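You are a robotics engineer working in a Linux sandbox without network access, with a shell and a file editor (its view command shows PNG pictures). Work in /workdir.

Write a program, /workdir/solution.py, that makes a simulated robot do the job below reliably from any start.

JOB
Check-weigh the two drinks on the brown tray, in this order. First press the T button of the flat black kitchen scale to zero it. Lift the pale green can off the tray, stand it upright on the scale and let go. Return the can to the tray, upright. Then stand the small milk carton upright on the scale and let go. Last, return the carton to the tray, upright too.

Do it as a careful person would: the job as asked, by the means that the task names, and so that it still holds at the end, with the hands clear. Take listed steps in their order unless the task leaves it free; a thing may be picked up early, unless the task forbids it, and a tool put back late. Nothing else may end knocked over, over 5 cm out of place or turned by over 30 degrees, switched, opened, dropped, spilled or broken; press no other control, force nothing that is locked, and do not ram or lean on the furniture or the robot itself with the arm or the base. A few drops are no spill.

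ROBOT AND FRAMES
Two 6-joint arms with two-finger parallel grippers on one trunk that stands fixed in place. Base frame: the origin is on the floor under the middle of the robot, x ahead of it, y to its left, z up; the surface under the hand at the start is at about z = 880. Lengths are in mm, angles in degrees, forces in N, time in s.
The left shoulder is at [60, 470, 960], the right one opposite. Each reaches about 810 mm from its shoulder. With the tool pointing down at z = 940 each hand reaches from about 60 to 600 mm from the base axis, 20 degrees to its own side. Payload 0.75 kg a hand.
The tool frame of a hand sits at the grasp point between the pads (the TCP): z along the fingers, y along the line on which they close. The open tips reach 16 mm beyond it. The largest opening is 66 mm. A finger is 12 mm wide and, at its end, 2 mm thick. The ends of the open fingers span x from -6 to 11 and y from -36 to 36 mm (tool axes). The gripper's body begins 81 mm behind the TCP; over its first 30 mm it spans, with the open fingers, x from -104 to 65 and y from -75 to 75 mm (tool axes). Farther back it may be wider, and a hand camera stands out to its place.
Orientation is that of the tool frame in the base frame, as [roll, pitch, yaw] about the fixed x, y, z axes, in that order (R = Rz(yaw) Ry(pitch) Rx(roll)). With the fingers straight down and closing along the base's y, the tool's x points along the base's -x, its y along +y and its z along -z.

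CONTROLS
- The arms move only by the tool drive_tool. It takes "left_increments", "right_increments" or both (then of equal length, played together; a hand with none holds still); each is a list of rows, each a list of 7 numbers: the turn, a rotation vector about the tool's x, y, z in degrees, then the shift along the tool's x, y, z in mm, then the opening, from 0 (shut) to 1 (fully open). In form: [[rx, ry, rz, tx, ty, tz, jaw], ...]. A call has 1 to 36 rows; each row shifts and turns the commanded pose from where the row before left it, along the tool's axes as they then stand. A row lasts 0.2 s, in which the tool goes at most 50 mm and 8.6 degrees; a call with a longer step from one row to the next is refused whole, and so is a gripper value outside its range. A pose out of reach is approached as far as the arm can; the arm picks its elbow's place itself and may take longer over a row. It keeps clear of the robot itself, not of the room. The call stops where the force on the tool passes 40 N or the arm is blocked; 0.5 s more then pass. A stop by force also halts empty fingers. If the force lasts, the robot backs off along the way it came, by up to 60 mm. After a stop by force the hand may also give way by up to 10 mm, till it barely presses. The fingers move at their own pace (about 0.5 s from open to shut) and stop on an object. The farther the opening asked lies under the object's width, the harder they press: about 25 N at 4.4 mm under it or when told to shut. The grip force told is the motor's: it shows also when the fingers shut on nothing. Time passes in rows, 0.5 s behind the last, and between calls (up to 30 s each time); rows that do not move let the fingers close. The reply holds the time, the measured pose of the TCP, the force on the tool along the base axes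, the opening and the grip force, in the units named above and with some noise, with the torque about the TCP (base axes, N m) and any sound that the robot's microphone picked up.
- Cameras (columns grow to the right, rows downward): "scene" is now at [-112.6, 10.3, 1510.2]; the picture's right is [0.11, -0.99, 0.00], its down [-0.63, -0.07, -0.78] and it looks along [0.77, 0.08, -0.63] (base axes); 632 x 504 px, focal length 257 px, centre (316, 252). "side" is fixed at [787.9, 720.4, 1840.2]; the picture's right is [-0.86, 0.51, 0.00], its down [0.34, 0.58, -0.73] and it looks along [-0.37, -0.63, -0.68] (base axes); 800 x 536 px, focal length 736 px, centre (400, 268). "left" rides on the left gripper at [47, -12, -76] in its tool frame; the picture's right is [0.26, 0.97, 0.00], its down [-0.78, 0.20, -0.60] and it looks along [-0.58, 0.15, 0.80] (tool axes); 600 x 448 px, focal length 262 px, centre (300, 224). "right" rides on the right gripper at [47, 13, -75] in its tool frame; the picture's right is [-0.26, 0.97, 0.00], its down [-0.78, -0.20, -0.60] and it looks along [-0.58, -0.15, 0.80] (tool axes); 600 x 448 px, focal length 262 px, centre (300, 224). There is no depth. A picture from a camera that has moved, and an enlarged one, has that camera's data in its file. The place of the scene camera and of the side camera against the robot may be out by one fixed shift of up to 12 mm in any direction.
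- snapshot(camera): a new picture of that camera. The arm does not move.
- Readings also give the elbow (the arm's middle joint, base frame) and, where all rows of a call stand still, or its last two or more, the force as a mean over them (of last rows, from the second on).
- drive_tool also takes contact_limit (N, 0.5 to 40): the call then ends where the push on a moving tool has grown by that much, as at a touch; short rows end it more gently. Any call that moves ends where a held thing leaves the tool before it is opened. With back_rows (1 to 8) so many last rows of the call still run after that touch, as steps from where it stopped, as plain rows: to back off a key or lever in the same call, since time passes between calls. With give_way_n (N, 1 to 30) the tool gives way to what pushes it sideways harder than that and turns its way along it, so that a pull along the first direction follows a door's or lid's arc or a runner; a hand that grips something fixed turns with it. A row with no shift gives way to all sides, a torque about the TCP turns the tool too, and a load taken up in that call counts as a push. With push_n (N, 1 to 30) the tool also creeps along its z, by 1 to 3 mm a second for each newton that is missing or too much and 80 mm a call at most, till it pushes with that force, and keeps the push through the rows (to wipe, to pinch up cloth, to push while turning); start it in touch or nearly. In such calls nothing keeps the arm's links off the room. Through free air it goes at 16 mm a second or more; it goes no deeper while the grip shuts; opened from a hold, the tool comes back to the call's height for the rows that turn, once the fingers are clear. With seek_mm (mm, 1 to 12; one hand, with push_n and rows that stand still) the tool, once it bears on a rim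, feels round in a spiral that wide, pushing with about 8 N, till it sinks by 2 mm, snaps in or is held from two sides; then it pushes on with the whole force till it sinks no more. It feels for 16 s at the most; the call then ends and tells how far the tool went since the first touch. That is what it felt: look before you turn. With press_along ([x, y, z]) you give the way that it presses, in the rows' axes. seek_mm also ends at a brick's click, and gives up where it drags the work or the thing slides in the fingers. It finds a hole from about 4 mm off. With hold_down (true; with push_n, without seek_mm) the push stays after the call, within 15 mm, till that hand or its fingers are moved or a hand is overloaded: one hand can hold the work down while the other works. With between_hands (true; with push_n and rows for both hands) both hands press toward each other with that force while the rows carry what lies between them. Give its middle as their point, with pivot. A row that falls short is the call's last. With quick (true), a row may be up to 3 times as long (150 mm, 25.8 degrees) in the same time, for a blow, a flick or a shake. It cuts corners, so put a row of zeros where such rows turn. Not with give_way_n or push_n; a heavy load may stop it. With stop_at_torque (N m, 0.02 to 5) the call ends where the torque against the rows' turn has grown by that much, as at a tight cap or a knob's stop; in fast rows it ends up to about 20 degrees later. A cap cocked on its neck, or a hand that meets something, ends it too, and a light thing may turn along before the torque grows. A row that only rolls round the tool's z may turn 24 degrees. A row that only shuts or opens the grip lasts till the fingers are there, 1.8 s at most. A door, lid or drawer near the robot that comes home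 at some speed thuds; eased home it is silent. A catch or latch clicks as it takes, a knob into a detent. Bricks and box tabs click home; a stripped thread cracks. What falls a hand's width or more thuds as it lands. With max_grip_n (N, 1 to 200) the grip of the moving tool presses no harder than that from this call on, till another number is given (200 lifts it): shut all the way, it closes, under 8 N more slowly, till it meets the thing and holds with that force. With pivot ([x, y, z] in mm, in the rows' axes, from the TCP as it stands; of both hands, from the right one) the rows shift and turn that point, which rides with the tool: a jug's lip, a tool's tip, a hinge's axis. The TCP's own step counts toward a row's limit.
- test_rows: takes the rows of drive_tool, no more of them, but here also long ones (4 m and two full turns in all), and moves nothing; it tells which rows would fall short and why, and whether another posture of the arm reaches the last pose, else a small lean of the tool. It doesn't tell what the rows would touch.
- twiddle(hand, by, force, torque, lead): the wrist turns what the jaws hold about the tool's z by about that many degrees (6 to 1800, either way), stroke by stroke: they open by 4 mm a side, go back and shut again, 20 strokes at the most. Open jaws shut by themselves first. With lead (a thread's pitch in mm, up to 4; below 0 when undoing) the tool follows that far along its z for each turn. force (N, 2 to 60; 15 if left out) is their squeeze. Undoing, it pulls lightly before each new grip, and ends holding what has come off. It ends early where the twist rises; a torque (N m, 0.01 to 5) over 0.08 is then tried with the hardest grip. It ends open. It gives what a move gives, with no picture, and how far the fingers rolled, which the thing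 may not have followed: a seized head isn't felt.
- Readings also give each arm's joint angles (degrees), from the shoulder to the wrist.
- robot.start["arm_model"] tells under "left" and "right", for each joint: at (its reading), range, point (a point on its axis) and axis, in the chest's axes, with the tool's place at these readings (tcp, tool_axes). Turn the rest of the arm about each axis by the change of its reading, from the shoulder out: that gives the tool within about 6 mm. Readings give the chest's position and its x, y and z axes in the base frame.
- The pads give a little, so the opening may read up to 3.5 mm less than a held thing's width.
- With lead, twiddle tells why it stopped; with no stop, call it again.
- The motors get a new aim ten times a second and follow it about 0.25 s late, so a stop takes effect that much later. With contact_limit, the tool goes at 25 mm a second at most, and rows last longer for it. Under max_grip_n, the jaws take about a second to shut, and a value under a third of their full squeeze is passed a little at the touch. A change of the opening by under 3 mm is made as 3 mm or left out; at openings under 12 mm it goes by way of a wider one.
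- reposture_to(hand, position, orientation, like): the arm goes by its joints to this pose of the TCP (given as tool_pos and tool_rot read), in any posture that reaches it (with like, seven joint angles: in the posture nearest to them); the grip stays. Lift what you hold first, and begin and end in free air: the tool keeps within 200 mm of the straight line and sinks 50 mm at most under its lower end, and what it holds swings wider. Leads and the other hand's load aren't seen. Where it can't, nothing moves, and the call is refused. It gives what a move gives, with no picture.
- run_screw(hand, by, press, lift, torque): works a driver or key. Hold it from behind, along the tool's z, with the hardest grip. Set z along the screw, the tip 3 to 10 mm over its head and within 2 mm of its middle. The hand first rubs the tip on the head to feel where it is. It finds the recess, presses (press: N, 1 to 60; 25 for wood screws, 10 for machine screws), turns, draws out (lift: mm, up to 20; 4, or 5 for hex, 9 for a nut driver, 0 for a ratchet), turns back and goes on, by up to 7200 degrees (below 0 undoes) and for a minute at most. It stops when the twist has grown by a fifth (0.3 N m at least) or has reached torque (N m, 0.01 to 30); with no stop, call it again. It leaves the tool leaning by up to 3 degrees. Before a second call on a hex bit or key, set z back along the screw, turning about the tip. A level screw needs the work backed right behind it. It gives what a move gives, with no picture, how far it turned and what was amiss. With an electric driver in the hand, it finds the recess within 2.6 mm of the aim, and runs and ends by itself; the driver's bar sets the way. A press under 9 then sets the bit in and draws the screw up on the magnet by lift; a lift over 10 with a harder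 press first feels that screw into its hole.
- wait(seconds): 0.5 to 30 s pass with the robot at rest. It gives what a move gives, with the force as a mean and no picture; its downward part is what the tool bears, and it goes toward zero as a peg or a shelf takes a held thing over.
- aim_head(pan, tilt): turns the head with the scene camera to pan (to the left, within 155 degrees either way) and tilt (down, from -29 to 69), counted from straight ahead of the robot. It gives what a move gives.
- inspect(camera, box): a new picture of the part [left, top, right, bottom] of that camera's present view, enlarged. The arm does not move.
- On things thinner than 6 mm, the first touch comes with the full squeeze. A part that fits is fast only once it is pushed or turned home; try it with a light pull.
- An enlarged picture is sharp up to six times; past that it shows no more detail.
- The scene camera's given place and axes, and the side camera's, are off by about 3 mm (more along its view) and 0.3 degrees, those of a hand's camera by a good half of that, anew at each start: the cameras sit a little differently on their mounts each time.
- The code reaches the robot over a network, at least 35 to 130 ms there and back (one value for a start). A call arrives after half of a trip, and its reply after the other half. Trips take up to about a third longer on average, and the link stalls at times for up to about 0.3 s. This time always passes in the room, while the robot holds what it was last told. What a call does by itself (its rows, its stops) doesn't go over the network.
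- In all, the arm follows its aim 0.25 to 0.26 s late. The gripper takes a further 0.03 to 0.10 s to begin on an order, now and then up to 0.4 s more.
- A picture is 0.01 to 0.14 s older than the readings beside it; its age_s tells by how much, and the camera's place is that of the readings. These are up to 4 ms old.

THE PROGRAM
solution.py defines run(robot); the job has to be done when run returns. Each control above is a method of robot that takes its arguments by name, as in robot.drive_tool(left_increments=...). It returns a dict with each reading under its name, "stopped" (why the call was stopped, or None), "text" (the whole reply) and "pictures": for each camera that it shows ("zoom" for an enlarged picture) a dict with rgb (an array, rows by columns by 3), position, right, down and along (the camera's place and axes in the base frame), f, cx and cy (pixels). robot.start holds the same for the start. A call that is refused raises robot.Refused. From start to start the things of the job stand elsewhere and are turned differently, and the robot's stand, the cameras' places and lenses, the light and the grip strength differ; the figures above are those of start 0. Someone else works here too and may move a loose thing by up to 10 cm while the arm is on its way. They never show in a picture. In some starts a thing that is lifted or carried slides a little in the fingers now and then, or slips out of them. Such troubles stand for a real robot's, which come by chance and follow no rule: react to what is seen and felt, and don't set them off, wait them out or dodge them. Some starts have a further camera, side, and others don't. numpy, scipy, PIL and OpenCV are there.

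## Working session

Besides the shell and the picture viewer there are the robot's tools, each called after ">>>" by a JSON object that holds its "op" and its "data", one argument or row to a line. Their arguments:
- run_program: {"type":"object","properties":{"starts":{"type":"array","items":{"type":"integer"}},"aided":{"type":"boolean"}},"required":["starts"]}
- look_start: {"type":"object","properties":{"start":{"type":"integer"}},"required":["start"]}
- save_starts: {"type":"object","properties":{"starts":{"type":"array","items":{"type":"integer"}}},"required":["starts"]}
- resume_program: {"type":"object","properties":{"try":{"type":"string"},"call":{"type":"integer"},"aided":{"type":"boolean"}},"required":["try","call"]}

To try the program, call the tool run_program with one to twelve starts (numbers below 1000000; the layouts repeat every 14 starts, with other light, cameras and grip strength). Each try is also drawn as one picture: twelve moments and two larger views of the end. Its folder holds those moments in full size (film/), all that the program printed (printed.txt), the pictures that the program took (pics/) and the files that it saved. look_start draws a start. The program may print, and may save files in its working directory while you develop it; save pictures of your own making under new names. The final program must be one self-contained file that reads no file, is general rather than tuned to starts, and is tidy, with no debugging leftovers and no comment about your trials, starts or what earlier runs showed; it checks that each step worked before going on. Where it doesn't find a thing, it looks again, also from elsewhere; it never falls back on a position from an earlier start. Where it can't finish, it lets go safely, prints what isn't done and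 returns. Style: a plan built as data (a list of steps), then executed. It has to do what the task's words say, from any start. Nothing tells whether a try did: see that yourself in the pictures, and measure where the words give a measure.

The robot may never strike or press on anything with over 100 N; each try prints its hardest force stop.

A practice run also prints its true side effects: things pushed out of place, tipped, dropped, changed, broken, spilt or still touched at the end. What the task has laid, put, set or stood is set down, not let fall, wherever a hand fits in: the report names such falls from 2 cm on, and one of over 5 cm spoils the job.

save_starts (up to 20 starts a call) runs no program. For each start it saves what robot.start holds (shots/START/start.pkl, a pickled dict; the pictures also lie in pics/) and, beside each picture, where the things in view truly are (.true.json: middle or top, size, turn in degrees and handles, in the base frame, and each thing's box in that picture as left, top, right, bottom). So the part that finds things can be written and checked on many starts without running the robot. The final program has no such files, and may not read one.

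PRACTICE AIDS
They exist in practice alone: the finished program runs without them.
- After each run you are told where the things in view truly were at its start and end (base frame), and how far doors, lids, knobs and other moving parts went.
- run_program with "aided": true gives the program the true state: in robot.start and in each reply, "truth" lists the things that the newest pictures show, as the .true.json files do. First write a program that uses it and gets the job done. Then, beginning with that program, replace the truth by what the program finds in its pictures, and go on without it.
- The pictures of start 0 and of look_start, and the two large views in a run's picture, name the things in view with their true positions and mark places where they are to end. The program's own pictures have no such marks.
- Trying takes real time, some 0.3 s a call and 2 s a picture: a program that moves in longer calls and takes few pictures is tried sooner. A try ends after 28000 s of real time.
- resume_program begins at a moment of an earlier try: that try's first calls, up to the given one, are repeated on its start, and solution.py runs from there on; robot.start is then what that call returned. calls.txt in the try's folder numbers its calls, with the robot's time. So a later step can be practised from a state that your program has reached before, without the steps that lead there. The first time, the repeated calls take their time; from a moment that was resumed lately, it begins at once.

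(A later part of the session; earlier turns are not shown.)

>>> {"op": "run_program", "data": {
  "starts": [300,301,302,303,304,305,306,307,308,309,310,311]
}}

```text
start 300: the program ran to its end; ended at 604 s after 427 calls; force stops 0; side effects: none; picture: runs/042_start300/film.png
truly, at the start (base frame, mm): kitchen scale tare button middle [387.0, -205.0, 899.0], slid to -0.0 (shut 0.0, open 2.0); empty soda can middle [530.0, 120.0, 945.0], turned -90.0 degrees; kitchen scale middle [483.0, -172.0, 889.0], turned -104.0 degrees; mess tray middle [530.0, 170.0, 890.0], turned 0.0 degrees; chocolate milk carton middle [530.0, 250.0, 933.0], turned -90.0 degrees
truly, at the end (base frame, mm): kitchen scale tare button middle [387.0, -205.0, 899.0], slid to -0.0 (shut 0.0, open 2.0); empty soda can middle [418.0, 107.0, 945.0], turned -102.0 degrees; kitchen scale middle [483.0, -172.0, 889.0], turned -104.0 degrees; mess tray middle [530.0, 170.0, 890.0], turned 0.0 degrees; chocolate milk carton middle [642.0, 104.0, 933.0], turned -122.0 degrees; orange middle [416.0, -609.0, 921.0], turned -101.0 degrees; orange middle [404.0, -685.0, 918.0], turned -39.0 degrees; orange middle [490.0, -628.0, 919.0], turned -52.0 degrees
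truly, parts that move: kitchen scale tare button slides from 0 (shut) to 2 (open) mm: -0 at the start, -0 to 2 on the way, -0 at the end; third island back left drawer slides from 0 (shut) to 260 (open) mm: 0 at the start, 0 to 0 on the way, 0 at the end; bread bin lid turns from 0 (shut) to 78 (open) degrees: -0 at the start, -0 to -0 on the way, -0 at the end; scale platter slides from -1 (shut) to 16 (open) mm: -0 at the start, -0 to -0 on the way, -0 at the end
Done: find the tray, the scale and the drinks.
Done: take bearings with the left hand.
Done: take bearings with the right hand.
Done: press the T button.
Done: stand the can on the scale and let go.
Done: return the can to the tray.
Done: stand the carton on the scale and let go.
Done: return the carton to the tray.
Done: check that both drinks stand on the tray.

start 301: the program ran to its end; ended at 482 s after 354 calls; force stops 0; side effects: none; picture: runs/042_start301/film.png
truly, at the start (base frame, mm): kitchen scale tare button middle [445.0, -100.0, 899.0], slid to -0.0 (shut 0.0, open 2.0); empty soda can middle [480.0, 20.0, 945.0], turned -90.0 degrees; kitchen scale middle [478.0, -197.0, 889.0], turned 166.0 degrees; mess tray middle [480.0, 70.0, 890.0], turned 0.0 degrees; chocolate milk carton middle [480.0, 150.0, 933.0], turned -90.0 degrees
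truly, at the end (base frame, mm): kitchen scale tare button middle [445.0, -100.0, 899.0], slid to -0.0 (shut 0.0, open 2.0); empty soda can middle [481.0, 24.0, 945.0], turned -91.0 degrees; kitchen scale middle [478.0, -197.0, 889.0], turned 166.0 degrees; mess tray middle [480.0, 70.0, 890.0], turned 0.0 degrees; chocolate milk carton middle [396.0, 115.0, 933.0], turned -54.0 degrees; orange middle [366.0, -709.0, 921.0], turned -101.0 degrees
truly, parts that move: kitchen scale tare button slides from 0 (shut) to 2 (open) mm: -0 at the start, -0 to 2 on the way, -0 at the end; bread bin lid turns from 0 (shut) to 78 (open) degrees: -0 at the start, -0 to -0 on the way, -0 at the end; salad spinner crank turns from 0 (shut) to 360 (open) degrees: 0 at the start, 0 to 0 on the way, 0 at the end
Done: find the tray, the scale and the drinks.
Done: take bearings with the left hand.
Done: take bearings with the right hand.
Done: press the T button.
Done: stand the can on the scale and let go.
Done: return the can to the tray.
Done: stand the carton on the scale and let go.
Done: return the carton to the tray.
Done: check that both drinks stand on the tray.

start 302: the program ran to its end; ended at 437 s after 333 calls; force stops 0; side effects: none; picture: runs/042_start302/film.png
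truly, at the start (base frame, mm): kitchen scale tare button middle [338.0, -125.0, 899.0], slid to -0.0 (shut 0.0, open 2.0); empty soda can middle [480.0, 120.0, 945.0], turned -90.0 degrees; kitchen scale middle [440.0, -114.0, 889.0], turned -117.0 degrees; mess tray middle [480.0, 170.0, 890.0], turned 0.0 degrees; chocolate milk carton middle [480.0, 250.0, 933.0], turned -90.0 degrees
truly, at the end (base frame, mm): kitchen scale tare button middle [338.0, -125.0, 899.0], slid to -0.0 (shut 0.0, open 2.0); empty soda can middle [483.0, 122.0, 945.0], turned -90.0 degrees; kitchen scale middle [440.0, -114.0, 889.0], turned -117.0 degrees; mess tray middle [480.0, 170.0, 890.0], turned 0.0 degrees; chocolate milk carton middle [451.0, 239.0, 933.0], turned -94.0 degrees; orange middle [366.0, -609.0, 921.0], turned -101.0 degrees; orange middle [354.0, -685.0, 918.0], turned -39.0 degrees; orange middle [440.0, -628.0, 919.0], turned -52.0 degrees
truly, parts that move: kitchen scale tare button slides from 0 (shut) to 2 (open) mm: -0 at the start, -0 to 2 on the way, -0 at the end; bread bin lid turns from 0 (shut) to 78 (open) degrees: -0 at the start, -0 to -0 on the way, -0 at the end
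Done: find the tray, the scale and the drinks.
Done: take bearings with the left hand.
Done: take bearings with the right hand.
Done: press the T button.
Done: stand the can on the scale and let go.
Done: return the can to the tray.
Done: stand the carton on the scale and let go.
Done: return the carton to the tray.
Done: check that both drinks stand on the tray.

start 303: the program ran to its end; ended at 477 s after 364 calls; force stops 0; side effects: none; picture: runs/042_start303/film.png
truly, at the start (base frame, mm): kitchen scale tare button middle [410.0, -364.0, 899.0], slid to -0.0 (shut 0.0, open 2.0); empty soda can middle [480.0, 20.0, 945.0], turned -90.0 degrees; kitchen scale middle [387.0, -265.0, 889.0], turned -20.0 degrees; mess tray middle [480.0, 70.0, 890.0], turned 0.0 degrees; chocolate milk carton middle [480.0, 150.0, 933.0], turned -90.0 degrees
truly, at the end (base frame, mm): kitchen scale tare button middle [410.0, -364.0, 899.0], slid to -0.0 (shut 0.0, open 2.0); empty soda can middle [483.0, 26.0, 945.0], turned -89.0 degrees; kitchen scale middle [387.0, -265.0, 889.0], turned -20.0 degrees; mess tray middle [480.0, 70.0, 890.0], turned 0.0 degrees; chocolate milk carton middle [393.0, 119.0, 933.0], turned -53.0 degrees; salad spinner crank middle [284.0, 700.0, 947.0], turned to 0.0 degrees (shut 0.0, open 360.0); orange middle [366.0, -709.0, 921.0], turned -101.0 degrees
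truly, parts that move: kitchen scale tare button slides from 0 (shut) to 2 (open) mm: -0 at the start, -0 to 2 on the way, -0 at the end; salad spinner crank turns from 0 (shut) to 360 (open) degrees: 0 at the start, 0 to 0 on the way, 0 at the end; salad spinner lid turns from 0 (shut) to 105 (open) degrees: -0 at the start, -0 to -0 on the way, -0 at the end; third island back left drawer slides from 0 (shut) to 260 (open) mm: 0 at the start, 0 to 0 on the way, 0 at the end; bread bin lid turns from 0 (shut) to 78 (open) degrees: -0 at the start, -0 to -0 on the way, -0 at the end
Done: find the tray, the scale and the drinks.
Done: take bearings with the left hand.
Done: take bearings with the right hand.
Done: press the T button.
Done: stand the can on the scale and let go.
Done: return the can to the tray.
Done: stand the carton on the scale and let go.
Done: return the carton to the tray.
Done: check that both drinks stand on the tray.

start 304: the program ran to its end; ended at 585 s after 429 calls; force stops 0; side effects: none; picture: runs/042_start304/film.png
truly, at the start (base frame, mm): kitchen scale tare button middle [429.0, -57.0, 899.0], slid to -0.0 (shut 0.0, open 2.0); empty soda can middle [480.0, 120.0, 945.0], turned -90.0 degrees; kitchen scale middle [352.0, -124.0, 889.0], turned 98.0 degrees; mess tray middle [480.0, 170.0, 890.0], turned 0.0 degrees; chocolate milk carton middle [480.0, 250.0, 933.0], turned -90.0 degrees
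truly, at the end (base frame, mm): kitchen scale tare button middle [481.0, -132.0, 899.0], slid to -0.0 (shut 0.0, open 2.0); empty soda can middle [423.0, 111.0, 945.0], turned -124.0 degrees; kitchen scale middle [399.0, -192.0, 889.0], turned 94.0 degrees; mess tray middle [480.0, 170.0, 890.0], turned 0.0 degrees; chocolate milk carton middle [395.0, 229.0, 933.0], turned -87.0 degrees; orange middle [366.0, -610.0, 921.0], turned -101.0 degrees; orange middle [440.0, -628.0, 919.0], turned -52.0 degrees; orange middle [354.0, -685.0, 918.0], turned -39.0 degrees
truly, parts that move: kitchen scale tare button slides from 0 (shut) to 2 (open) mm: -0 at the start, -0 to 2 on the way, -0 at the end; bread bin lid turns from 0 (shut) to 78 (open) degrees: -0 at the start, -0 to -0 on the way, -0 at the end
Done: find the tray, the scale and the drinks.
Done: take bearings with the left hand.
Done: take bearings with the right hand.
Trying again: the left hand does not see the scale where it was.
Done: press the T button.
Done: stand the can on the scale and let go.
Done: return the can to the tray.
Done: stand the carton on the scale and let go.
Done: return the carton to the tray.
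Done: check that both drinks stand on the tray.

start 305: the program ran to its end; ended at 654 s after 463 calls; force stops 0; side effects: none; picture: runs/042_start305/film.png
truly, at the start (base frame, mm): kitchen scale tare button middle [393.0, -222.0, 899.0], slid to -0.0 (shut 0.0, open 2.0); empty soda can middle [480.0, 120.0, 945.0], turned -90.0 degrees; kitchen scale middle [459.0, -144.0, 889.0], turned -73.0 degrees; mess tray middle [480.0, 170.0, 890.0], turned 0.0 degrees; chocolate milk carton middle [480.0, 250.0, 933.0], turned -90.0 degrees
truly, at the end (base frame, mm): kitchen scale tare button middle [404.0, -287.0, 899.0], slid to -0.0 (shut 0.0, open 2.0); empty soda can middle [598.0, 104.0, 945.0], turned -113.0 degrees; kitchen scale middle [472.0, -210.0, 889.0], turned -74.0 degrees; mess tray middle [480.0, 170.0, 890.0], turned 0.0 degrees; chocolate milk carton middle [417.0, 128.0, 933.0], turned -121.0 degrees; orange middle [366.0, -610.0, 921.0], turned -101.0 degrees; orange middle [440.0, -628.0, 919.0], turned -52.0 degrees; orange middle [354.0, -685.0, 918.0], turned -39.0 degrees
truly, parts that move: kitchen scale tare button slides from 0 (shut) to 2 (open) mm: -0 at the start, -0 to 2 on the way, -0 at the end; bread bin lid turns from 0 (shut) to 78 (open) degrees: -0 at the start, -0 to -0 on the way, -0 at the end; third island back left drawer slides from 0 (shut) to 260 (open) mm: 0 at the start, 0 to 0 on the way, 0 at the end; scale platter slides from -1 (shut) to 16 (open) mm: -0 at the start, -0 to -0 on the way, -0 at the end
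Done: find the tray, the scale and the drinks.
Done: take bearings with the left hand.
Done: take bearings with the right hand.
Trying again: the right hand does not see the scale where it was.
Done: press the T button.
Done: stand the can on the scale and let go.
Done: return the can to the tray.
Done: stand the carton on the scale and let go.
Done: return the carton to the tray.
Done: check that both drinks stand on the tray.

start 306: the program ran to its end; ended at 568 s after 425 calls; force stops 0; side effects: none; picture: runs/042_start306/film.png
truly, at the start (base frame, mm): kitchen scale tare button middle [557.0, -240.0, 899.0], slid to -0.0 (shut 0.0, open 2.0); empty soda can middle [530.0, 120.0, 945.0], turned -90.0 degrees; kitchen scale middle [472.0, -184.0, 889.0], turned 24.0 degrees; mess tray middle [530.0, 170.0, 890.0], turned 0.0 degrees; chocolate milk carton middle [530.0, 250.0, 933.0], turned -90.0 degrees; orange middle [404.0, -685.0, 918.0], turned -39.0 degrees; orange middle [416.0, -610.0, 921.0], turned -101.0 degrees; orange middle [406.0, -782.0, 920.0], turned -171.0 degrees; orange middle [490.0, -628.0, 919.0], turned -52.0 degrees; orange middle [385.0, -854.0, 919.0], turned 124.0 degrees; orange middle [501.0, -708.0, 919.0], turned 135.0 degrees; orange crate middle [490.0, -770.0, 935.0], turned -94.0 degrees; orange middle [503.0, -780.0, 920.0], turned 53.0 degrees; orange middle [490.0, -865.0, 920.0], turned -141.0 degrees; orange middle [390.0, -941.0, 921.0], turned -107.0 degrees; orange middle [592.0, -617.0, 921.0], turned 125.0 degrees
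truly, at the end (base frame, mm): kitchen scale tare button middle [557.0, -240.0, 899.0], slid to -0.0 (shut 0.0, open 2.0); empty soda can middle [442.0, 107.0, 945.0], turned -165.0 degrees; kitchen scale middle [472.0, -184.0, 889.0], turned 24.0 degrees; mess tray middle [532.0, 169.0, 890.0], turned 0.0 degrees; chocolate milk carton middle [412.0, 231.0, 933.0], turned -85.0 degrees; orange middle [416.0, -610.0, 921.0], turned -101.0 degrees; orange middle [404.0, -685.0, 918.0], turned -39.0 degrees; orange middle [490.0, -628.0, 919.0], turned -52.0 degrees
truly, parts that move: kitchen scale tare button slides from 0 (shut) to 2 (open) mm: -0 at the start, -0 to 2 on the way, -0 at the end; third island back left drawer slides from 0 (shut) to 260 (open) mm: 0 at the start, 0 to 0 on the way, 0 at the end; bread bin lid turns from 0 (shut) to 78 (open) degrees: -0 at the start, -0 to -0 on the way, -0 at the end
Done: find the tray, the scale and the drinks.
Done: take bearings with the left hand.
Done: take bearings with the right hand.
Done: press the T button.
Done: stand the can on the scale and let go.
Done: return the can to the tray.
Trying again: a finger has landed on the carton.
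Done: stand the carton on the scale and let go.
Done: return the carton to the tray.
Done: check that both drinks stand on the tray.

start 307: the program ran to its end; ended at 547 s after 394 calls; force stops 0; side effects: none; picture: runs/042_start307/film.png
truly, at the start (base frame, mm): kitchen scale tare button middle [340.0, -243.0, 899.0], slid to -0.0 (shut 0.0, open 2.0); empty soda can middle [480.0, 20.0, 945.0], turned -90.0 degrees; kitchen scale middle [442.0, -252.0, 889.0], turned -128.0 degrees; mess tray middle [480.0, 70.0, 890.0], turned 0.0 degrees; chocolate milk carton middle [480.0, 150.0, 933.0], turned -90.0 degrees
truly, at the end (base frame, mm): kitchen scale tare button middle [340.0, -243.0, 899.0], slid to -0.0 (shut 0.0, open 2.0); empty soda can middle [478.0, 28.0, 945.0], turned -94.0 degrees; kitchen scale middle [442.0, -252.0, 889.0], turned -128.0 degrees; mess tray middle [480.0, 70.0, 890.0], turned 0.0 degrees; chocolate milk carton middle [392.0, 118.0, 933.0], turned -54.0 degrees; salad spinner crank middle [284.0, 700.0, 947.0], turned to 0.0 degrees (shut 0.0, open 360.0); orange middle [366.0, -710.0, 921.0], turned -101.0 degrees
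truly, parts that move: kitchen scale tare button slides from 0 (shut) to 2 (open) mm: -0 at the start, -0 to 2 on the way, -0 at the end; salad spinner crank turns from 0 (shut) to 360 (open) degrees: 0 at the start, 0 to 0 on the way, 0 at the end; third island back left drawer slides from 0 (shut) to 260 (open) mm: 0 at the start, 0 to 0 on the way, 0 at the end; bread bin lid turns from 0 (shut) to 78 (open) degrees: -0 at the start, -0 to -0 on the way, -0 at the end
Done: find the tray, the scale and the drinks.
Done: take bearings with the left hand.
Done: take bearings with the right hand.
Done: press the T button.
Done: stand the can on the scale and let go.
Done: return the can to the tray.
Done: stand the carton on the scale and let go.
Done: return the carton to the tray.
Done: check that both drinks stand on the tray.

start 308: the program ran to its end; ended at 502 s after 380 calls; force stops 0; side effects: none; picture: runs/042_start308/film.png
truly, at the start (base frame, mm): kitchen scale tare button middle [358.0, -286.0, 899.0], slid to -0.0 (shut 0.0, open 2.0); empty soda can middle [480.0, 70.0, 945.0], turned -90.0 degrees; kitchen scale middle [375.0, -185.0, 889.0], turned -42.0 degrees; mess tray middle [480.0, 120.0, 890.0], turned 0.0 degrees; chocolate milk carton middle [480.0, 200.0, 933.0], turned -90.0 degrees
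truly, at the end (base frame, mm): kitchen scale tare button middle [459.0, -282.0, 899.0], slid to -0.0 (shut 0.0, open 2.0); empty soda can middle [469.0, 58.0, 945.0], turned -106.0 degrees; kitchen scale middle [473.0, -181.0, 889.0], turned -40.0 degrees; mess tray middle [480.0, 120.0, 890.0], turned 0.0 degrees; chocolate milk carton middle [367.0, 102.0, 933.0], turned -130.0 degrees; orange middle [366.0, -660.0, 921.0], turned -101.0 degrees; salad spinner crank middle [284.0, 750.0, 947.0], turned to 0.0 degrees (shut 0.0, open 360.0); orange middle [440.0, -678.0, 919.0], turned -52.0 degrees; orange middle [354.0, -735.0, 918.0], turned -39.0 degrees
truly, parts that move: kitchen scale tare button slides from 0 (shut) to 2 (open) mm: -0 at the start, -0 to 2 on the way, -0 at the end; salad spinner crank turns from 0 (shut) to 360 (open) degrees: 0 at the start, 0 to 0 on the way, 0 at the end; third island back left drawer slides from 0 (shut) to 260 (open) mm: 0 at the start, 0 to 0 on the way, 0 at the end; bread bin lid turns from 0 (shut) to 78 (open) degrees: -0 at the start, -0 to -0 on the way, -0 at the end
Done: find the tray, the scale and the drinks.
Done: take bearings with the left hand.
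Done: take bearings with the right hand.
Trying again: the right hand does not see the scale where it was.
Done: press the T button.
Done: stand the can on the scale and let go.
Done: return the can to the tray.
Done: stand the carton on the scale and let go.
Done: return the carton to the tray.
Done: check that both drinks stand on the tray.

start 309: the program ran to its end; ended at 470 s after 349 calls; force stops 0; side effects: none; picture: runs/042_start309/film.png
truly, at the start (base frame, mm): kitchen scale tare button middle [436.0, -251.0, 899.0], slid to -0.0 (shut 0.0, open 2.0); empty soda can middle [480.0, 120.0, 945.0], turned -90.0 degrees; kitchen scale middle [374.0, -170.0, 889.0], turned 5.0 degrees; mess tray middle [480.0, 170.0, 890.0], turned 0.0 degrees; chocolate milk carton middle [480.0, 250.0, 933.0], turned -90.0 degrees
truly, at the end (base frame, mm): kitchen scale tare button middle [389.0, -190.0, 899.0], slid to -0.0 (shut 0.0, open 2.0); empty soda can middle [470.0, 116.0, 945.0], turned -93.0 degrees; kitchen scale middle [328.0, -108.0, 889.0], turned 5.0 degrees; mess tray middle [480.0, 170.0, 890.0], turned 0.0 degrees; chocolate milk carton middle [454.0, 234.0, 933.0], turned -96.0 degrees; orange middle [366.0, -610.0, 921.0], turned -101.0 degrees; orange middle [440.0, -628.0, 919.0], turned -52.0 degrees; orange middle [354.0, -685.0, 918.0], turned -39.0 degrees
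truly, parts that move: kitchen scale tare button slides from 0 (shut) to 2 (open) mm: -0 at the start, -0 to 2 on the way, -0 at the end; third island back left drawer slides from 0 (shut) to 260 (open) mm: 0 at the start, 0 to 0 on the way, 0 at the end; bread bin lid turns from 0 (shut) to 78 (open) degrees: -0 at the start, -0 to -0 on the way, -0 at the end
Done: find the tray, the scale and the drinks.
Done: take bearings with the left hand.
Done: take bearings with the right hand.
Trying again: the right hand does not see the scale where it was.
Done: press the T button.
Done: stand the can on the scale and let go.
Done: return the can to the tray.
Done: stand the carton on the scale and let go.
Done: return the carton to the tray.
Done: check that both drinks stand on the tray.

start 310: the program ran to its end; ended at 552 s after 424 calls; force stops 0; side effects: none; picture: runs/042_start310/film.png
truly, at the start (base frame, mm): kitchen scale tare button middle [543.0, -273.0, 899.0], slid to -0.0 (shut 0.0, open 2.0); empty soda can middle [480.0, 120.0, 945.0], turned -90.0 degrees; kitchen scale middle [477.0, -195.0, 889.0], turned 8.0 degrees; mess tray middle [480.0, 170.0, 890.0], turned 0.0 degrees; chocolate milk carton middle [480.0, 250.0, 933.0], turned -90.0 degrees; orange middle [354.0, -685.0, 918.0], turned -39.0 degrees; orange middle [356.0, -782.0, 920.0], turned -171.0 degrees; orange middle [366.0, -610.0, 921.0], turned -101.0 degrees; orange middle [451.0, -708.0, 919.0], turned 135.0 degrees; orange crate middle [440.0, -770.0, 935.0], turned -94.0 degrees; orange middle [335.0, -854.0, 919.0], turned 124.0 degrees; orange middle [453.0, -780.0, 920.0], turned 53.0 degrees; orange middle [440.0, -628.0, 919.0],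 turned -52.0 degrees; orange middle [440.0, -865.0, 920.0], turned -141.0 degrees; orange middle [340.0, -941.0, 921.0], turned -107.0 degrees; orange middle [542.0, -617.0, 921.0], turned 125.0 degrees
truly, at the end (base frame, mm): kitchen scale tare button middle [543.0, -273.0, 899.0], slid to -0.0 (shut 0.0, open 2.0); empty soda can middle [421.0, 109.0, 945.0], turned -119.0 degrees; kitchen scale middle [477.0, -195.0, 889.0], turned 8.0 degrees; mess tray middle [480.0, 170.0, 890.0], turned 0.0 degrees; chocolate milk carton middle [392.0, 236.0, 933.0], turned -87.0 degrees; orange middle [366.0, -610.0, 921.0], turned -101.0 degrees; orange middle [440.0, -628.0, 919.0], turned -52.0 degrees; orange middle [354.0, -685.0, 918.0], turned -39.0 degrees
truly, parts that move: kitchen scale tare button slides from 0 (shut) to 2 (open) mm: -0 at the start, -0 to 2 on the way, -0 at the end; third island back left drawer slides from 0 (shut) to 260 (open) mm: 0 at the start, 0 to 0 on the way, 0 at the end; bread bin lid turns from 0 (shut) to 78 (open) degrees: -0 at the start, -0 to -0 on the way, -0 at the end
Done: find the tray, the scale and the drinks.
Done: take bearings with the left hand.
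Done: take bearings with the right hand.
Done: press the T button.
Done: stand the can on the scale and let go.
Done: return the can to the tray.
Done: stand the carton on the scale and let go.
Done: return the carton to the tray.
Done: check that both drinks stand on the tray.

start 311: the program ran to its end; ended at 458 s after 325 calls; force stops 0; side effects: none; picture: runs/042_start311/film.png
truly, at the start (base frame, mm): kitchen scale tare button middle [463.0, -124.0, 899.0], slid to -0.0 (shut 0.0, open 2.0); empty soda can middle [480.0, 20.0, 945.0], turned -90.0 degrees; kitchen scale middle [384.0, -189.0, 889.0], turned 97.0 degrees; mess tray middle [480.0, 70.0, 890.0], turned 0.0 degrees; chocolate milk carton middle [480.0, 150.0, 933.0], turned -90.0 degrees
truly, at the end (base frame, mm): kitchen scale tare button middle [463.0, -124.0, 899.0], slid to -0.0 (shut 0.0, open 2.0); empty soda can middle [477.0, 18.0, 945.0], turned -78.0 degrees; kitchen scale middle [384.0, -189.0, 889.0], turned 97.0 degrees; mess tray middle [480.0, 70.0, 890.0], turned 0.0 degrees; chocolate milk carton middle [467.0, 133.0, 933.0], turned -90.0 degrees; salad spinner crank middle [284.0, 700.0, 947.0], turned to 0.0 degrees (shut 0.0, open 360.0); orange middle [366.0, -710.0, 921.0], turned -101.0 degrees
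truly, parts that move: kitchen scale tare button slides from 0 (shut) to 2 (open) mm: -0 at the start, -0 to 2 on the way, -0 at the end; salad spinner crank turns from 0 (shut) to 360 (open) degrees: 0 at the start, 0 to 0 on the way, 0 at the end
Done: find the tray, the scale and the drinks.
Done: take bearings with the left hand.
Done: take bearings with the right hand.
Done: press the T button.
Done: stand the can on the scale and let go.
Done: return the can to the tray.
Done: stand the carton on the scale and let go.
Done: return the carton to the tray.
Done: check that both drinks stand on the tray.
```

```bash
cd /workdir; ls runs/042_start300/pics | head -12; cat > dev/t36.py <<'E'
import sys,glob,cv2,numpy as np,re,os
rows=[]
for d in sorted(sum((glob.glob(a) for a in sys.argv[1:]),[])):
    calls=[l.split() for l in open(d+'/calls.txt')]; calls=[(int(c[0]),c[3]) for c in calls if c and c[0].isdigit()]
    tiles=[]
    for i,(n,k) in enumerate(calls):
        if k=='inspect' and calls[i-1][1] in('drive_tool','reposture_to'):
            g=[m for m,kk in calls[i:i+6]]; j=i
            while j<len(calls) and calls[j][1]=='inspect': j+=1
            f=glob.glob(f'{d}/pics/{calls[j-1][0]:03d}_zoom.png') or glob.glob(f'{d}/pics/{calls[j-1][0]:03d}_*.png')
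            if f: tiles.append(cv2.resize(cv2.imread(f[0]),(130,100),interpolation=cv2.INTER_AREA))
    tiles=tiles[2:][-9:]; tiles+=[np.zeros((100,130,3),np.uint8)]*(9-len(tiles))
    r=np.hstack(tiles); cv2.putText(r,d[-3:],(2,14),0,0.5,(255,255,255),2); rows.append(r)
cv2.imwrite('v/a.png',np.vstack(rows))
E
python3 dev/t36.py 'runs/042_*'
```

```text
000_left.json
000_left.png
000_right.json
000_right.png
000_scene.json
000_scene.png
000_side.json
000_side.png
010_scene.json
010_scene.png
011_zoom.json
011_zoom.png
```

View /workdir/v/a.png

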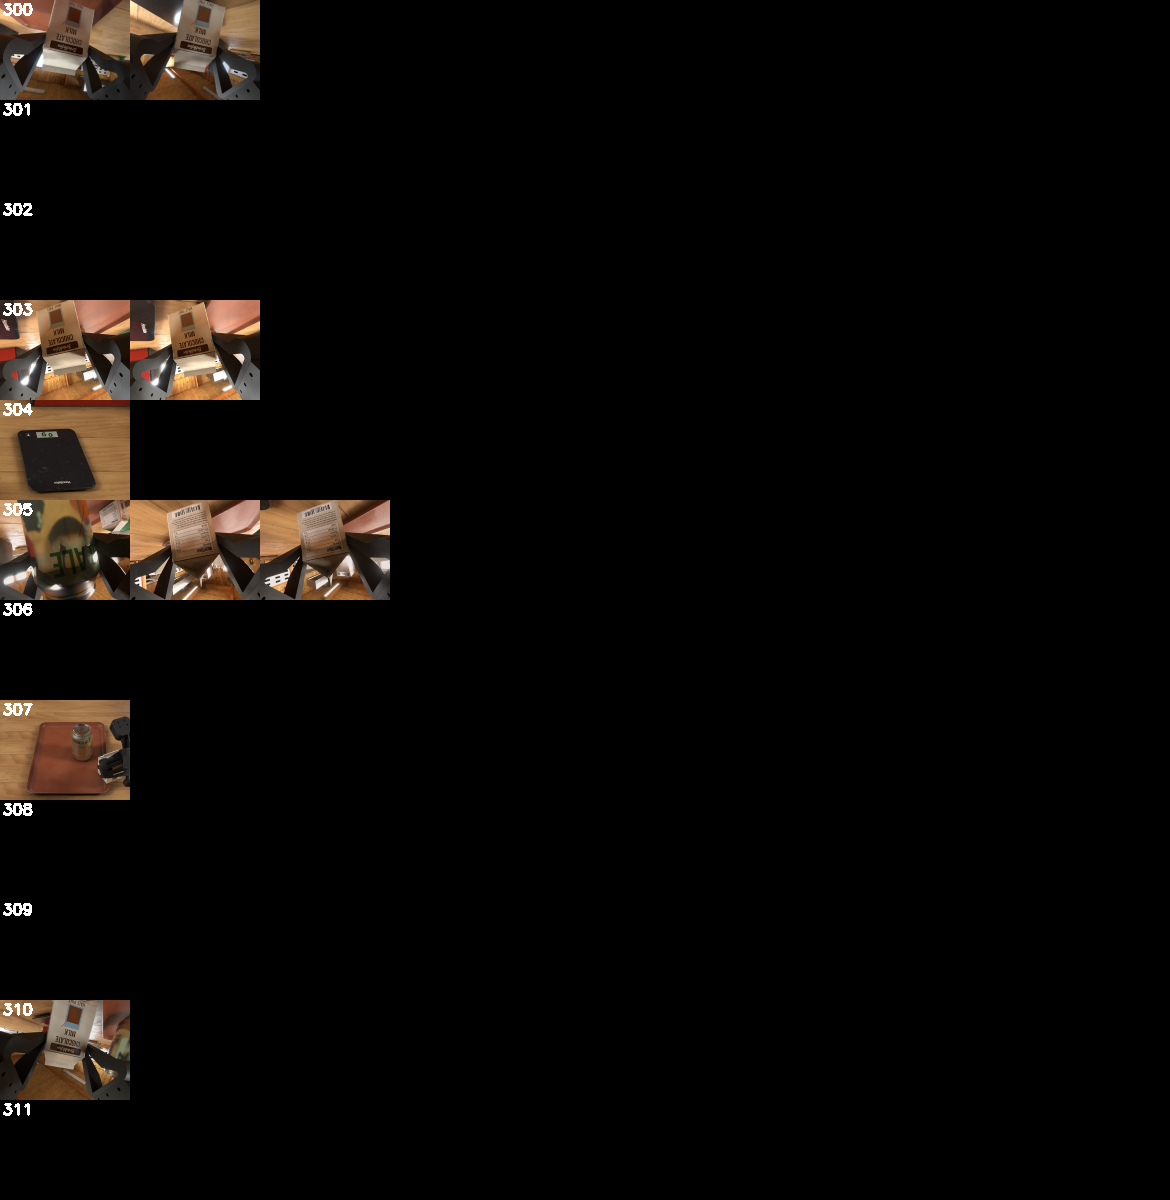

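```bash
cd /workdir && ls runs | tail -14 && ls runs/042_start300 runs/042_start300/film && ls runs/042_start300/pics | head -80 && wc solution.py && cat runs/042_start300/printed.txt
```

```text
041_start4
041_start7
042_start300
042_start301
042_start302
042_start303
042_start304
042_start305
042_start306
042_start307
042_start308
042_start309
042_start310
042_start311
runs/042_start300:
calls.txt
film
film.png
pics
printed.txt
solution.py

runs/042_start300/film:
00_0s.png
01_20s.png
02_59s.png
03_85s.png
04_108s.png
05_137s.png
06_195s.png
07_244s.png
08_305s.png
09_390s.png
10_538s.png
11_604s.png
000_left.json
000_left.png
000_right.json
000_right.png
000_scene.json
000_scene.png
000_side.json
000_side.png
010_scene.json
010_scene.png
011_zoom.json
011_zoom.png
012_zoom.json
012_zoom.png
013_zoom.json
013_zoom.png
014_zoom.json
014_zoom.png
017_left.json
017_left.png
019_left.json
019_left.png
022_left.json
022_left.png
027_zoom.json
027_zoom.png
028_zoom.json
028_zoom.png
030_right.json
030_right.png
033_right.json
033_right.png
035_right.json
035_right.png
042_zoom.json
042_zoom.png
043_zoom.json
043_zoom.png
045_right.json
045_right.png
048_right.json
048_right.png
050_right.json
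050_right.png
062_zoom.json
062_zoom.png
063_zoom.json
063_zoom.png
066_left.json
066_left.png
068_left.json
068_left.png
071_left.json
071_left.png
077_left.json
077_left.png
081_left.json
081_left.png
082_zoom.json
082_zoom.png
083_zoom.json
083_zoom.png
085_left.json
085_left.png
088_left.json
088_left.png
090_left.json
090_left.png
092_left.json
092_left.png
096_left.json
096_left.png
098_left.json
098_left.png
102_left.json
102_left.png
103_zoom.json
103_zoom.png
104_zoom.json
104_zoom.png
 1637  9360 77347 solution.py
Done: find the tray, the scale and the drinks.
Done: take bearings with the left hand.
Done: take bearings with the right hand.
Done: press the T button.
Done: stand the can on the scale and let go.
Done: return the can to the tray.
Done: stand the carton on the scale and let go.
Done: return the carton to the tray.
Done: check that both drinks stand on the tray.
```

```bash
cd /workdir && cat solution.py | head -420
```

```text
"""Check-weigh a can and a milk carton from a tray on a kitchen scale.

Lengths are in mm and angles in degrees, in the robot's base frame unless said otherwise.
"""
import itertools
import math
from collections import namedtuple

import cv2
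import numpy as np
from scipy.spatial.transform import Rotation

UP = np.array([0.0, 0.0, 1.0])


class Trouble(Exception):
    """A step cannot be finished."""


class Setback(Trouble):
    """One attempt at a step has failed; another may work."""


# ---------------------------------------------------------------- geometry

Pose = namedtuple("Pose", "p R")
ORIGIN = Pose(np.zeros(3), np.eye(3))


def unit(v):
    return v / np.linalg.norm(v, axis=-1, keepdims=True)


def turn(vector):
    """Rotation matrix of a rotation vector in degrees."""
    return cv2.Rodrigues(np.radians(np.asarray(vector, float)))[0]


def turn_of(R):
    """Rotation vector, in degrees, of a rotation matrix."""
    return Rotation.from_matrix(R).as_rotvec(degrees=True)


def wrap(angle, period=360.0):
    return (angle + period / 2) % period - period / 2


def heading(v):
    return math.degrees(math.atan2(v[1], v[0]))


def level(azimuth):
    return np.array([math.cos(math.radians(azimuth)), math.sin(math.radians(azimuth)), 0.0])


def pointing(azimuth, tilt):
    """Tool axes with the fingers closing level, leaning by tilt from straight down toward azimuth."""
    z = level(azimuth) * math.sin(math.radians(tilt)) - UP * math.cos(math.radians(tilt))
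    y = level(azimuth + 90)
    return np.column_stack([np.cross(y, z), y, z])


def shifted(pose, by):
    return Pose(pose.p + by, pose.R)


def compose(frame, pose):
    return Pose(frame.p + frame.R @ pose.p, frame.R @ pose.R)


def relative(frame, pose):
    return Pose(frame.R.T @ (pose.p - frame.p), frame.R.T @ pose.R)


def apart(a, b):
    """Level distance between two points."""
    return math.hypot(a[0] - b[0], a[1] - b[1])


def blend(a, b, share):
    return Pose(a.p + share * (b.p - a.p), turn(share * turn_of(b.R @ a.R.T)) @ a.R)


def between(a, b, step, degrees):
    """Evenly spaced poses after a, up to and with b."""
    n = max(1, math.ceil(np.linalg.norm(b.p - a.p) / step), math.ceil(np.linalg.norm(turn_of(b.R @ a.R.T)) / degrees))
    return [blend(a, b, k / n) for k in range(1, n + 1)]


# ---------------------------------------------------------------- the arms

JOINTS = [0, 1, 3, 4, 5, 6]         # of the seven that are told, these move
FULL_OPENING = 66.0
SOFTNESS = 0.0004                   # degrees that a joint gives for each N mm


class Link:
    """Passes calls to the robot; keeps the newest readings and counts the clicks that were heard."""

    def __init__(self, robot):
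        self.robot, self.reading, self.clicks = robot, robot.start, 0

    def call(self, name, **arguments):
        reply = getattr(self.robot, name)(**arguments)
        if "left_tool_pos" in reply:
            self.reading = reply
        self.clicks += sum(line.startswith("heard") and "click" in line for line in reply["text"].splitlines())
        return reply

    def picture(self, camera):
        return self.call("snapshot", camera=camera)["pictures"][camera]


class Chain:
    """Kinematics of one arm, from the model that the robot tells."""

    def __init__(self, start, hand):
        model = start["arm_model"][hand]
        chest, axes = np.array(start["chest position"]), np.array(start["chest axes"])
        self.at = np.array(model["at"])[JOINTS]
        self.range = np.array(model["range"])[JOINTS]
        self.points = chest + np.array(model["point"])[JOINTS] @ axes
        self.axes = unit(np.array(model["axis"])[JOINTS] @ axes)
        self.shoulder, elbow, wrist = self.points[[1, 2, 4]]
        self.upper, self.fore = np.linalg.norm(elbow - self.shoulder), np.linalg.norm(wrist - elbow)
        self.hand = np.linalg.norm(chest + np.array(model["tcp"]) @ axes - wrist)
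        self.rest = self._arm_angles(wrist)
        self.waist_sense = np.sign(self.axes[0, 2])

    def wrist(self, pose):
        return pose.p - pose.R[:, 2] * self.hand

    def stretch(self, pose):
        return np.linalg.norm(self.wrist(pose) - self.shoulder)

    def _arm_angles(self, wrist):
        """Heading, lean of the upper arm and bend of the elbow that bring the wrist there."""
        v = wrist - self.shoulder
        d = np.linalg.norm(v)
        inner = math.acos(np.clip((self.upper ** 2 + d * d - self.fore ** 2) / (2 * self.upper * d), -1, 1))
        bend = math.acos(np.clip((d * d - self.upper ** 2 - self.fore ** 2) / (2 * self.upper * self.fore), -1, 1))
        return np.array([heading(v), math.degrees(math.acos(v[2] / d) - inner), math.degrees(bend)])

    def arm_joints(self, pose):
        """The three joints that place the wrist."""
        change = wrap(self._arm_angles(self.wrist(pose)) - self.rest)
        return self.at[:3] + change * [self.waist_sense, 1, 1]

    def limbs(self, pose):
        """Directions of the elbow's axis, the upper arm and the forearm."""
        azimuth, lean, bend = self._arm_angles(self.wrist(pose))
        upper, fore = (level(azimuth) * math.sin(a) + UP * math.cos(a) for a in np.radians([lean, lean + bend]))
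        return level(azimuth + 90), upper, fore

    def wrist_angles(self, pose):
        """Bend between the forearm and the tool (singular at zero), and the forearm's roll."""
        across, _, fore = self.limbs(pose)
        z = pose.R[:, 2]
        return math.degrees(math.acos(np.clip(fore @ z, -1, 1))), heading([z @ np.cross(across, fore), z @ across])

    def joint_lines(self, pose):
        """The six joints' axes, and a point on each."""
        across, upper, fore = self.limbs(pose)
        z, wrist = pose.R[:, 2], self.wrist(pose)
        return (np.array([UP, across, across, fore, unit(np.cross(fore, z) + 1e-9 * across), z]),
                np.array([self.shoulder, self.shoulder, self.shoulder + self.upper * upper, wrist, wrist, wrist]))

    def offset(self, pose, change):
        """The pose after the first three joints have turned on by change."""
        axes, points = self.joint_lines(pose)
        for joint in (2, 1, 0):
            R = turn(axes[joint] * change[joint] * (self.waist_sense if joint == 0 else 1))
            pose = Pose(points[joint] + R @ (pose.p - points[joint]), R @ pose.R)
        return pose

    def within_reach(self, pose):
        """The pose, drawn in toward the shoulder if the arm would have to be straight."""
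        v = self.wrist(pose) - self.shoulder
        allowed = math.sqrt(max((self.upper + self.fore - 4) ** 2 - v[2] ** 2, 0))
        return shifted(pose, -max(0.0, math.hypot(v[0], v[1]) - allowed) * level(heading(v)))

    def swing(self, a, b):
        """Poses from a to b on the way round the shoulder, which keeps the wrist in reach and unwound."""
        ends = []
        for pose in (a, b):
            wrist = self.wrist(pose) - self.shoulder
            back = turn(-heading(wrist) * UP)
            ends.append((heading(wrist), Pose(back @ wrist, back @ pose.R)))
        (first, near), (last, far) = ends
        n = math.ceil(max(np.linalg.norm(b.p - a.p) / 30, np.linalg.norm(turn_of(b.R @ a.R.T)) / 5, 1))
        poses = []
        for share in np.arange(1, n + 1) / n:
            round_by = turn((first + share * wrap(last - first)) * UP)
            R = round_by @ turn(share * turn_of(far.R @ near.R.T)) @ near.R
            poses.append(Pose(self.shoulder + round_by @ (near.p + share * (far.p - near.p)) + R[:, 2] * self.hand, R))
        return poses


class Bearings:
    """Where a hand truly is against its readings, learnt from what its camera sees of things whose place is known.

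    The unknowns are an offset of each joint and a shift of the head's camera.
    """
    SPREAD = np.array([1.0, 0.7, 0.6, 2.5, 2.0, 2.0, 9.0, 9.0, 5.0])

    def __init__(self, chain):
        self.chain, self.offsets, self.sightings = chain, np.zeros(9), []

    @property
    def shift(self):
        return self.offsets[6:]

    def slopes(self, read, point):
        """Shift of a point that rides with the hand, and the hand's turn, for a unit of each unknown."""
        axes, points = self.chain.joint_lines(read)
        return np.block([[np.cross(np.radians(axes), point - points).T, np.eye(3)], [axes.T, np.zeros((3, 3))]])

    def true(self, read):
        error = self.slopes(read, read.p) @ self.offsets
        return Pose(read.p + error[:3], turn(error[3:]) @ read.R)

    def read(self, true):
        read = true
        for _ in range(4):
            error = self.slopes(read, read.p) @ self.offsets
            read = Pose(true.p - error[:3], turn(-error[3:]) @ true.R)
        return read

    def add(self, read, seen, known, turn_counts):
        """At this reading a frame was seen at one pose, and is known to be at another."""
        weights = np.array([0.25, 0.25, 0.33, 0.8, 0.8, 0.7 * turn_counts])
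        miss = np.r_[known.p - seen.p, turn_of(known.R @ seen.R.T)]
        self.sightings.append((self.slopes(read, seen.p) * weights[:, None], miss * weights))
        trust = np.ones(len(self.sightings))
        for _ in range(6):
            normal = np.diag(self.SPREAD ** -2.0) + sum(t * A.T @ A for t, (A, _) in zip(trust, self.sightings))
            self.offsets = np.linalg.solve(normal, sum(t * A.T @ b for t, (A, b) in zip(trust, self.sightings)))
            trust = np.array([1 / (1 + np.sum((b - A @ self.offsets) ** 2) / 9) ** 2 for A, b in self.sightings])


class Arm:
    """Moves one hand. The joints stick, so each is commanded ahead by the lag it has shown in that direction."""

    def __init__(self, link, hand):
        self.link, self.hand = link, hand
        self.chain = Chain(link.reading, hand)
        self.bearings = Bearings(self.chain)
        self.command, self.command_known = self.read, False
        self.jaw, self.load = 1.0, 0.0
        self.learnt = np.zeros((3, 2))          # correction of the lag: joint by direction (falling, rising)

    def reading(self, name):
        return self.link.reading[f"{self.hand}_{name}"]

    @property
    def read(self):
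        """The tool's pose as the motors tell it."""
        return Pose(np.array(self.reading("tool_pos")),
                    Rotation.from_euler("xyz", self.reading("tool_rot"), degrees=True).as_matrix())

    @property
    def pose(self):
        """The tool's pose in the room."""
        return self.bearings.true(self.read)

    @property
    def width(self):
        return self.reading("gripper_width")

    def lags(self, read):
        """Lag of each arm joint in both directions; it grows with the weight that the joint holds out."""
        lift = np.interp(apart(self.chain.wrist(read), self.chain.shoulder), [150, 410, 540], [0.7, 1.5, 2.4])
        sag = [[SOFTNESS * self.load * apart(read.p, point)] for point in self.chain.joint_lines(read)[1][1:3]]
        return np.array([[-0.15, 0.15], [-lift, 0.4], [-0.35, 0.35]]) - [[0], *sag] + self.learnt

    def drive(self, commands, **options):
        """Play these commanded poses, a row each."""
        rows, poses, last = [], [], self.command
        for command in commands:
            for pose in between(last, self.chain.within_reach(command), 46, 8):
                step = relative(last, pose)
                rows.append([float(v) for v in (*turn_of(step.R), *step.p, self.jaw)])
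                poses.append(pose)
                last = pose
        for first in range(0, len(rows), 36):
            batch = rows[first:first + 36]
            stopped = self.link.call("drive_tool", **{self.hand + "_increments": batch}, **options)["stopped"]
            if stopped:
                # The robot now commands the measured pose, which makes up for most of the mean lag.
                self.command = self.chain.offset(self.read, 0.75 * self.lags(self.read).mean(1))
                self.command_known = False
                raise Setback(f"the {self.hand} arm was stopped: {stopped}")
            self.command = poses[first + len(batch) - 1]

    def paced(self, waypoints, step, degrees):
        """Readings to pass on straight lines through these poses, a row apart; the start and the end are gentle."""
        poses = [self.pose]
        for waypoint in waypoints:
            poses += between(poses[-1], waypoint, step / 4, degrees / 4)
        reads = [self.read] + [self.chain.within_reach(self.bearings.read(pose)) for pose in poses[1:]]
        shifts = np.linalg.norm(np.diff([read.p for read in reads], axis=0), axis=1)
        turns = np.array([np.linalg.norm(turn_of(b.R @ a.R.T)) for a, b in zip(reads, reads[1:])])
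        # The straighter the arm, the larger the force that is read from the joints' drag, so the slower they go.
        bends = np.abs(np.diff([self.chain.arm_joints(read) for read in reads], axis=0)).max(1)
        bends *= np.interp([self.chain.stretch(read) for read in reads[1:]], [540, 595], [1, 2.5])
        rows = np.r_[0, np.cumsum(np.max([shifts / step, turns / degrees, bends / degrees], axis=0) + 1e-6)]
        strides = np.ones(math.ceil(rows[-1]) + 1)
        strides[[0, -1]] = 0.5
        path = [self.read]
        for place in np.interp(np.cumsum(strides) / strides.sum() * rows[-1], rows, np.arange(len(rows))):
            first = min(int(place), len(reads) - 2)
            path.append(blend(reads[first], reads[first + 1], place - first))
        return path

    def follow(self, waypoints, step=25.0, degrees=5.0, settle=True):
        """Go through these poses in the room; settling takes the strain off the joints."""
        path = self.paced(waypoints, step, degrees)
        joints = [self.chain.arm_joints(read) for read in path]
        sense, turned_at, commands = np.zeros(3), joints[0].copy(), []
        for read, q in zip(path[1:], joints[1:]):
            moved = np.abs(q - turned_at) > 0.04
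            sense[moved], turned_at[moved] = np.sign(q - turned_at)[moved], q[moved]
            lags = self.lags(read)
            commands.append(self.chain.offset(read, lags.mean(1) + sense * (lags[:, 1] - lags[:, 0]) / 2))
        slack = [self.chain.offset(path[-1], lags.mean(1))] if settle else []
        self.drive(commands + [commands[-1]] * 2 + slack)
        short = np.clip(joints[-1] - self.chain.arm_joints(self.read), -0.6, 0.6)
        for joint in np.flatnonzero(sense):
            self.learnt[joint, int(sense[joint] > 0)] += 0.8 * short[joint]

    def travel(self, pose):
        """A longer move through free air."""
        self.follow(self.chain.swing(self.pose, pose), step=40, degrees=7)

    def reset_command(self):
        """Name the commanded pose outright; after a stop it is not known exactly. In free air only."""
        self.command = self.read
        self.link.call("reposture_to", hand=self.hand, position=self.reading("tool_pos"),
                       orientation=self.reading("tool_rot"), like=self.reading("joint angles"))
        self.command_known, self.learnt = True, np.zeros((3, 2))

    def set_jaws(self, opening, force=200, rows=5):
        self.jaw = opening
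        self.drive([self.command] * rows, max_grip_n=force)

    def bearing_force(self):
        """Upward force on the resting tool, with the joints' friction in it."""
        if f"{self.hand}_mean force" not in self.link.reading:
            self.drive([self.command] * 3)
        return self.reading("mean force")[2]

    def sink(self, depth, way=-UP):
        """Command the tool lower, from where it was last commanded."""
        lower = shifted(self.command, depth * way)
        self.drive(between(self.command, lower, 2.0, 5) + [lower] * 3)


# ---------------------------------------------------------------- shapes
# Each shape has its origin in the middle of its foot. edges(eye) gives the points of the edges that an eye
# at that place (in the shape's own frame) sees, with their directions and weights.

Edges = namedtuple("Edges", "points ways weights")


def line(a, b, weight=1.0, pitch=3.0):
    a, b = np.asarray(a, float), np.asarray(b, float)
    n = max(2, round(np.linalg.norm(b - a) / pitch))
    points = a + (b - a) * ((np.arange(n) + 0.5) / n)[:, None]
    return Edges(points, np.tile(unit(b - a), (n, 1)), np.full(n, weight))


def arc(centre, radius, middle=0.0, half=180.0, weight=1.0, pitch=3.0):
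    n = max(2, round(radius * math.radians(2 * half) / pitch))
    a = np.radians(middle + half * ((2 * np.arange(n) + 1) / n - 1))
    points = np.asarray(centre, float) + radius * np.stack([np.cos(a), np.sin(a), 0 * a], 1)
    return Edges(points, np.stack([-np.sin(a), np.cos(a), 0 * a], 1), np.full(n, weight))


def joined(parts):
    return Edges(*(np.concatenate(column) for column in zip(*parts)))


def rounded_outline(half_x, half_y, radius, eye, near_z, z, pitch):
    """Outline of a slab: its top edge at z, but on the sides that face the eye its lower edge at near_z."""
    x, y = half_x - radius, half_y - radius
    parts = [line([half_x, -y, z], [half_x, y, z], pitch=pitch), line([x, half_y, z], [-x, half_y, z], pitch=pitch),
             line([-half_x, y, z], [-half_x, -y, z], pitch=pitch), line([-x, -half_y, z], [x, -half_y, z], pitch=pitch)]
    for sx, sy in itertools.product((1, -1), repeat=2):
        parts.append(arc([sx * x, sy * y, z], radius, heading([sx, sy]), 45, pitch=pitch))
    rim = joined(parts)
    rim.points[np.sum(np.cross(rim.ways, UP) * (eye - rim.points), 1) > 0, 2] = near_z
    return rim


def box_corners(half_x, half_y, low, high):
    return np.array(list(itertools.product((-half_x, half_x), (-half_y, half_y), (low, high))), float)


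class Can:
    name = "can"
    radius, height, weight = 33.0, 122.0, 0.15
    symmetry = 0
    pinch_depth = -24.0     # it is as wide as the open fingertips, so it is taken deep in the jaws, which are wider
    pinch_heights = [48, 68], [88, 96]          # by the hand's tilt; its top has to stay in view of the hand's camera
    mark = np.array([0.0, 0.0, 110.0])          # the point that a hand's camera fixes best
    hull = np.concatenate([arc([0, 0, z], r, pitch=12).points for r, z in ((26, 0), (33, 12), (33, 105), (27.6, 122))])

    @classmethod
    def distance(cls, points):
        beside = np.linalg.norm(points[..., :2], axis=-1) - cls.radius
        return np.hypot(np.maximum(beside, 0), np.maximum(points[..., 2] - cls.height, 0))

    @staticmethod
    def edges(eye):
        facing, away = heading(eye), math.hypot(eye[0], eye[1])
        half = math.degrees(math.acos(min(1.0, 33 / max(away, 1.0))))
        parts = [arc([0, 0, 121.3], 27.3, facing, 180 if eye[2] > 122 else half, 1.0)]
        if half > 20:
            parts += [arc([0, 0, 113], 29.1, facing, half, 2.0), arc([0, 0, 104.4], 33, facing, half - 5, 0.7),
                      arc([0, 0, 16.2], 33, facing, half - 5, 0.7)]
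```

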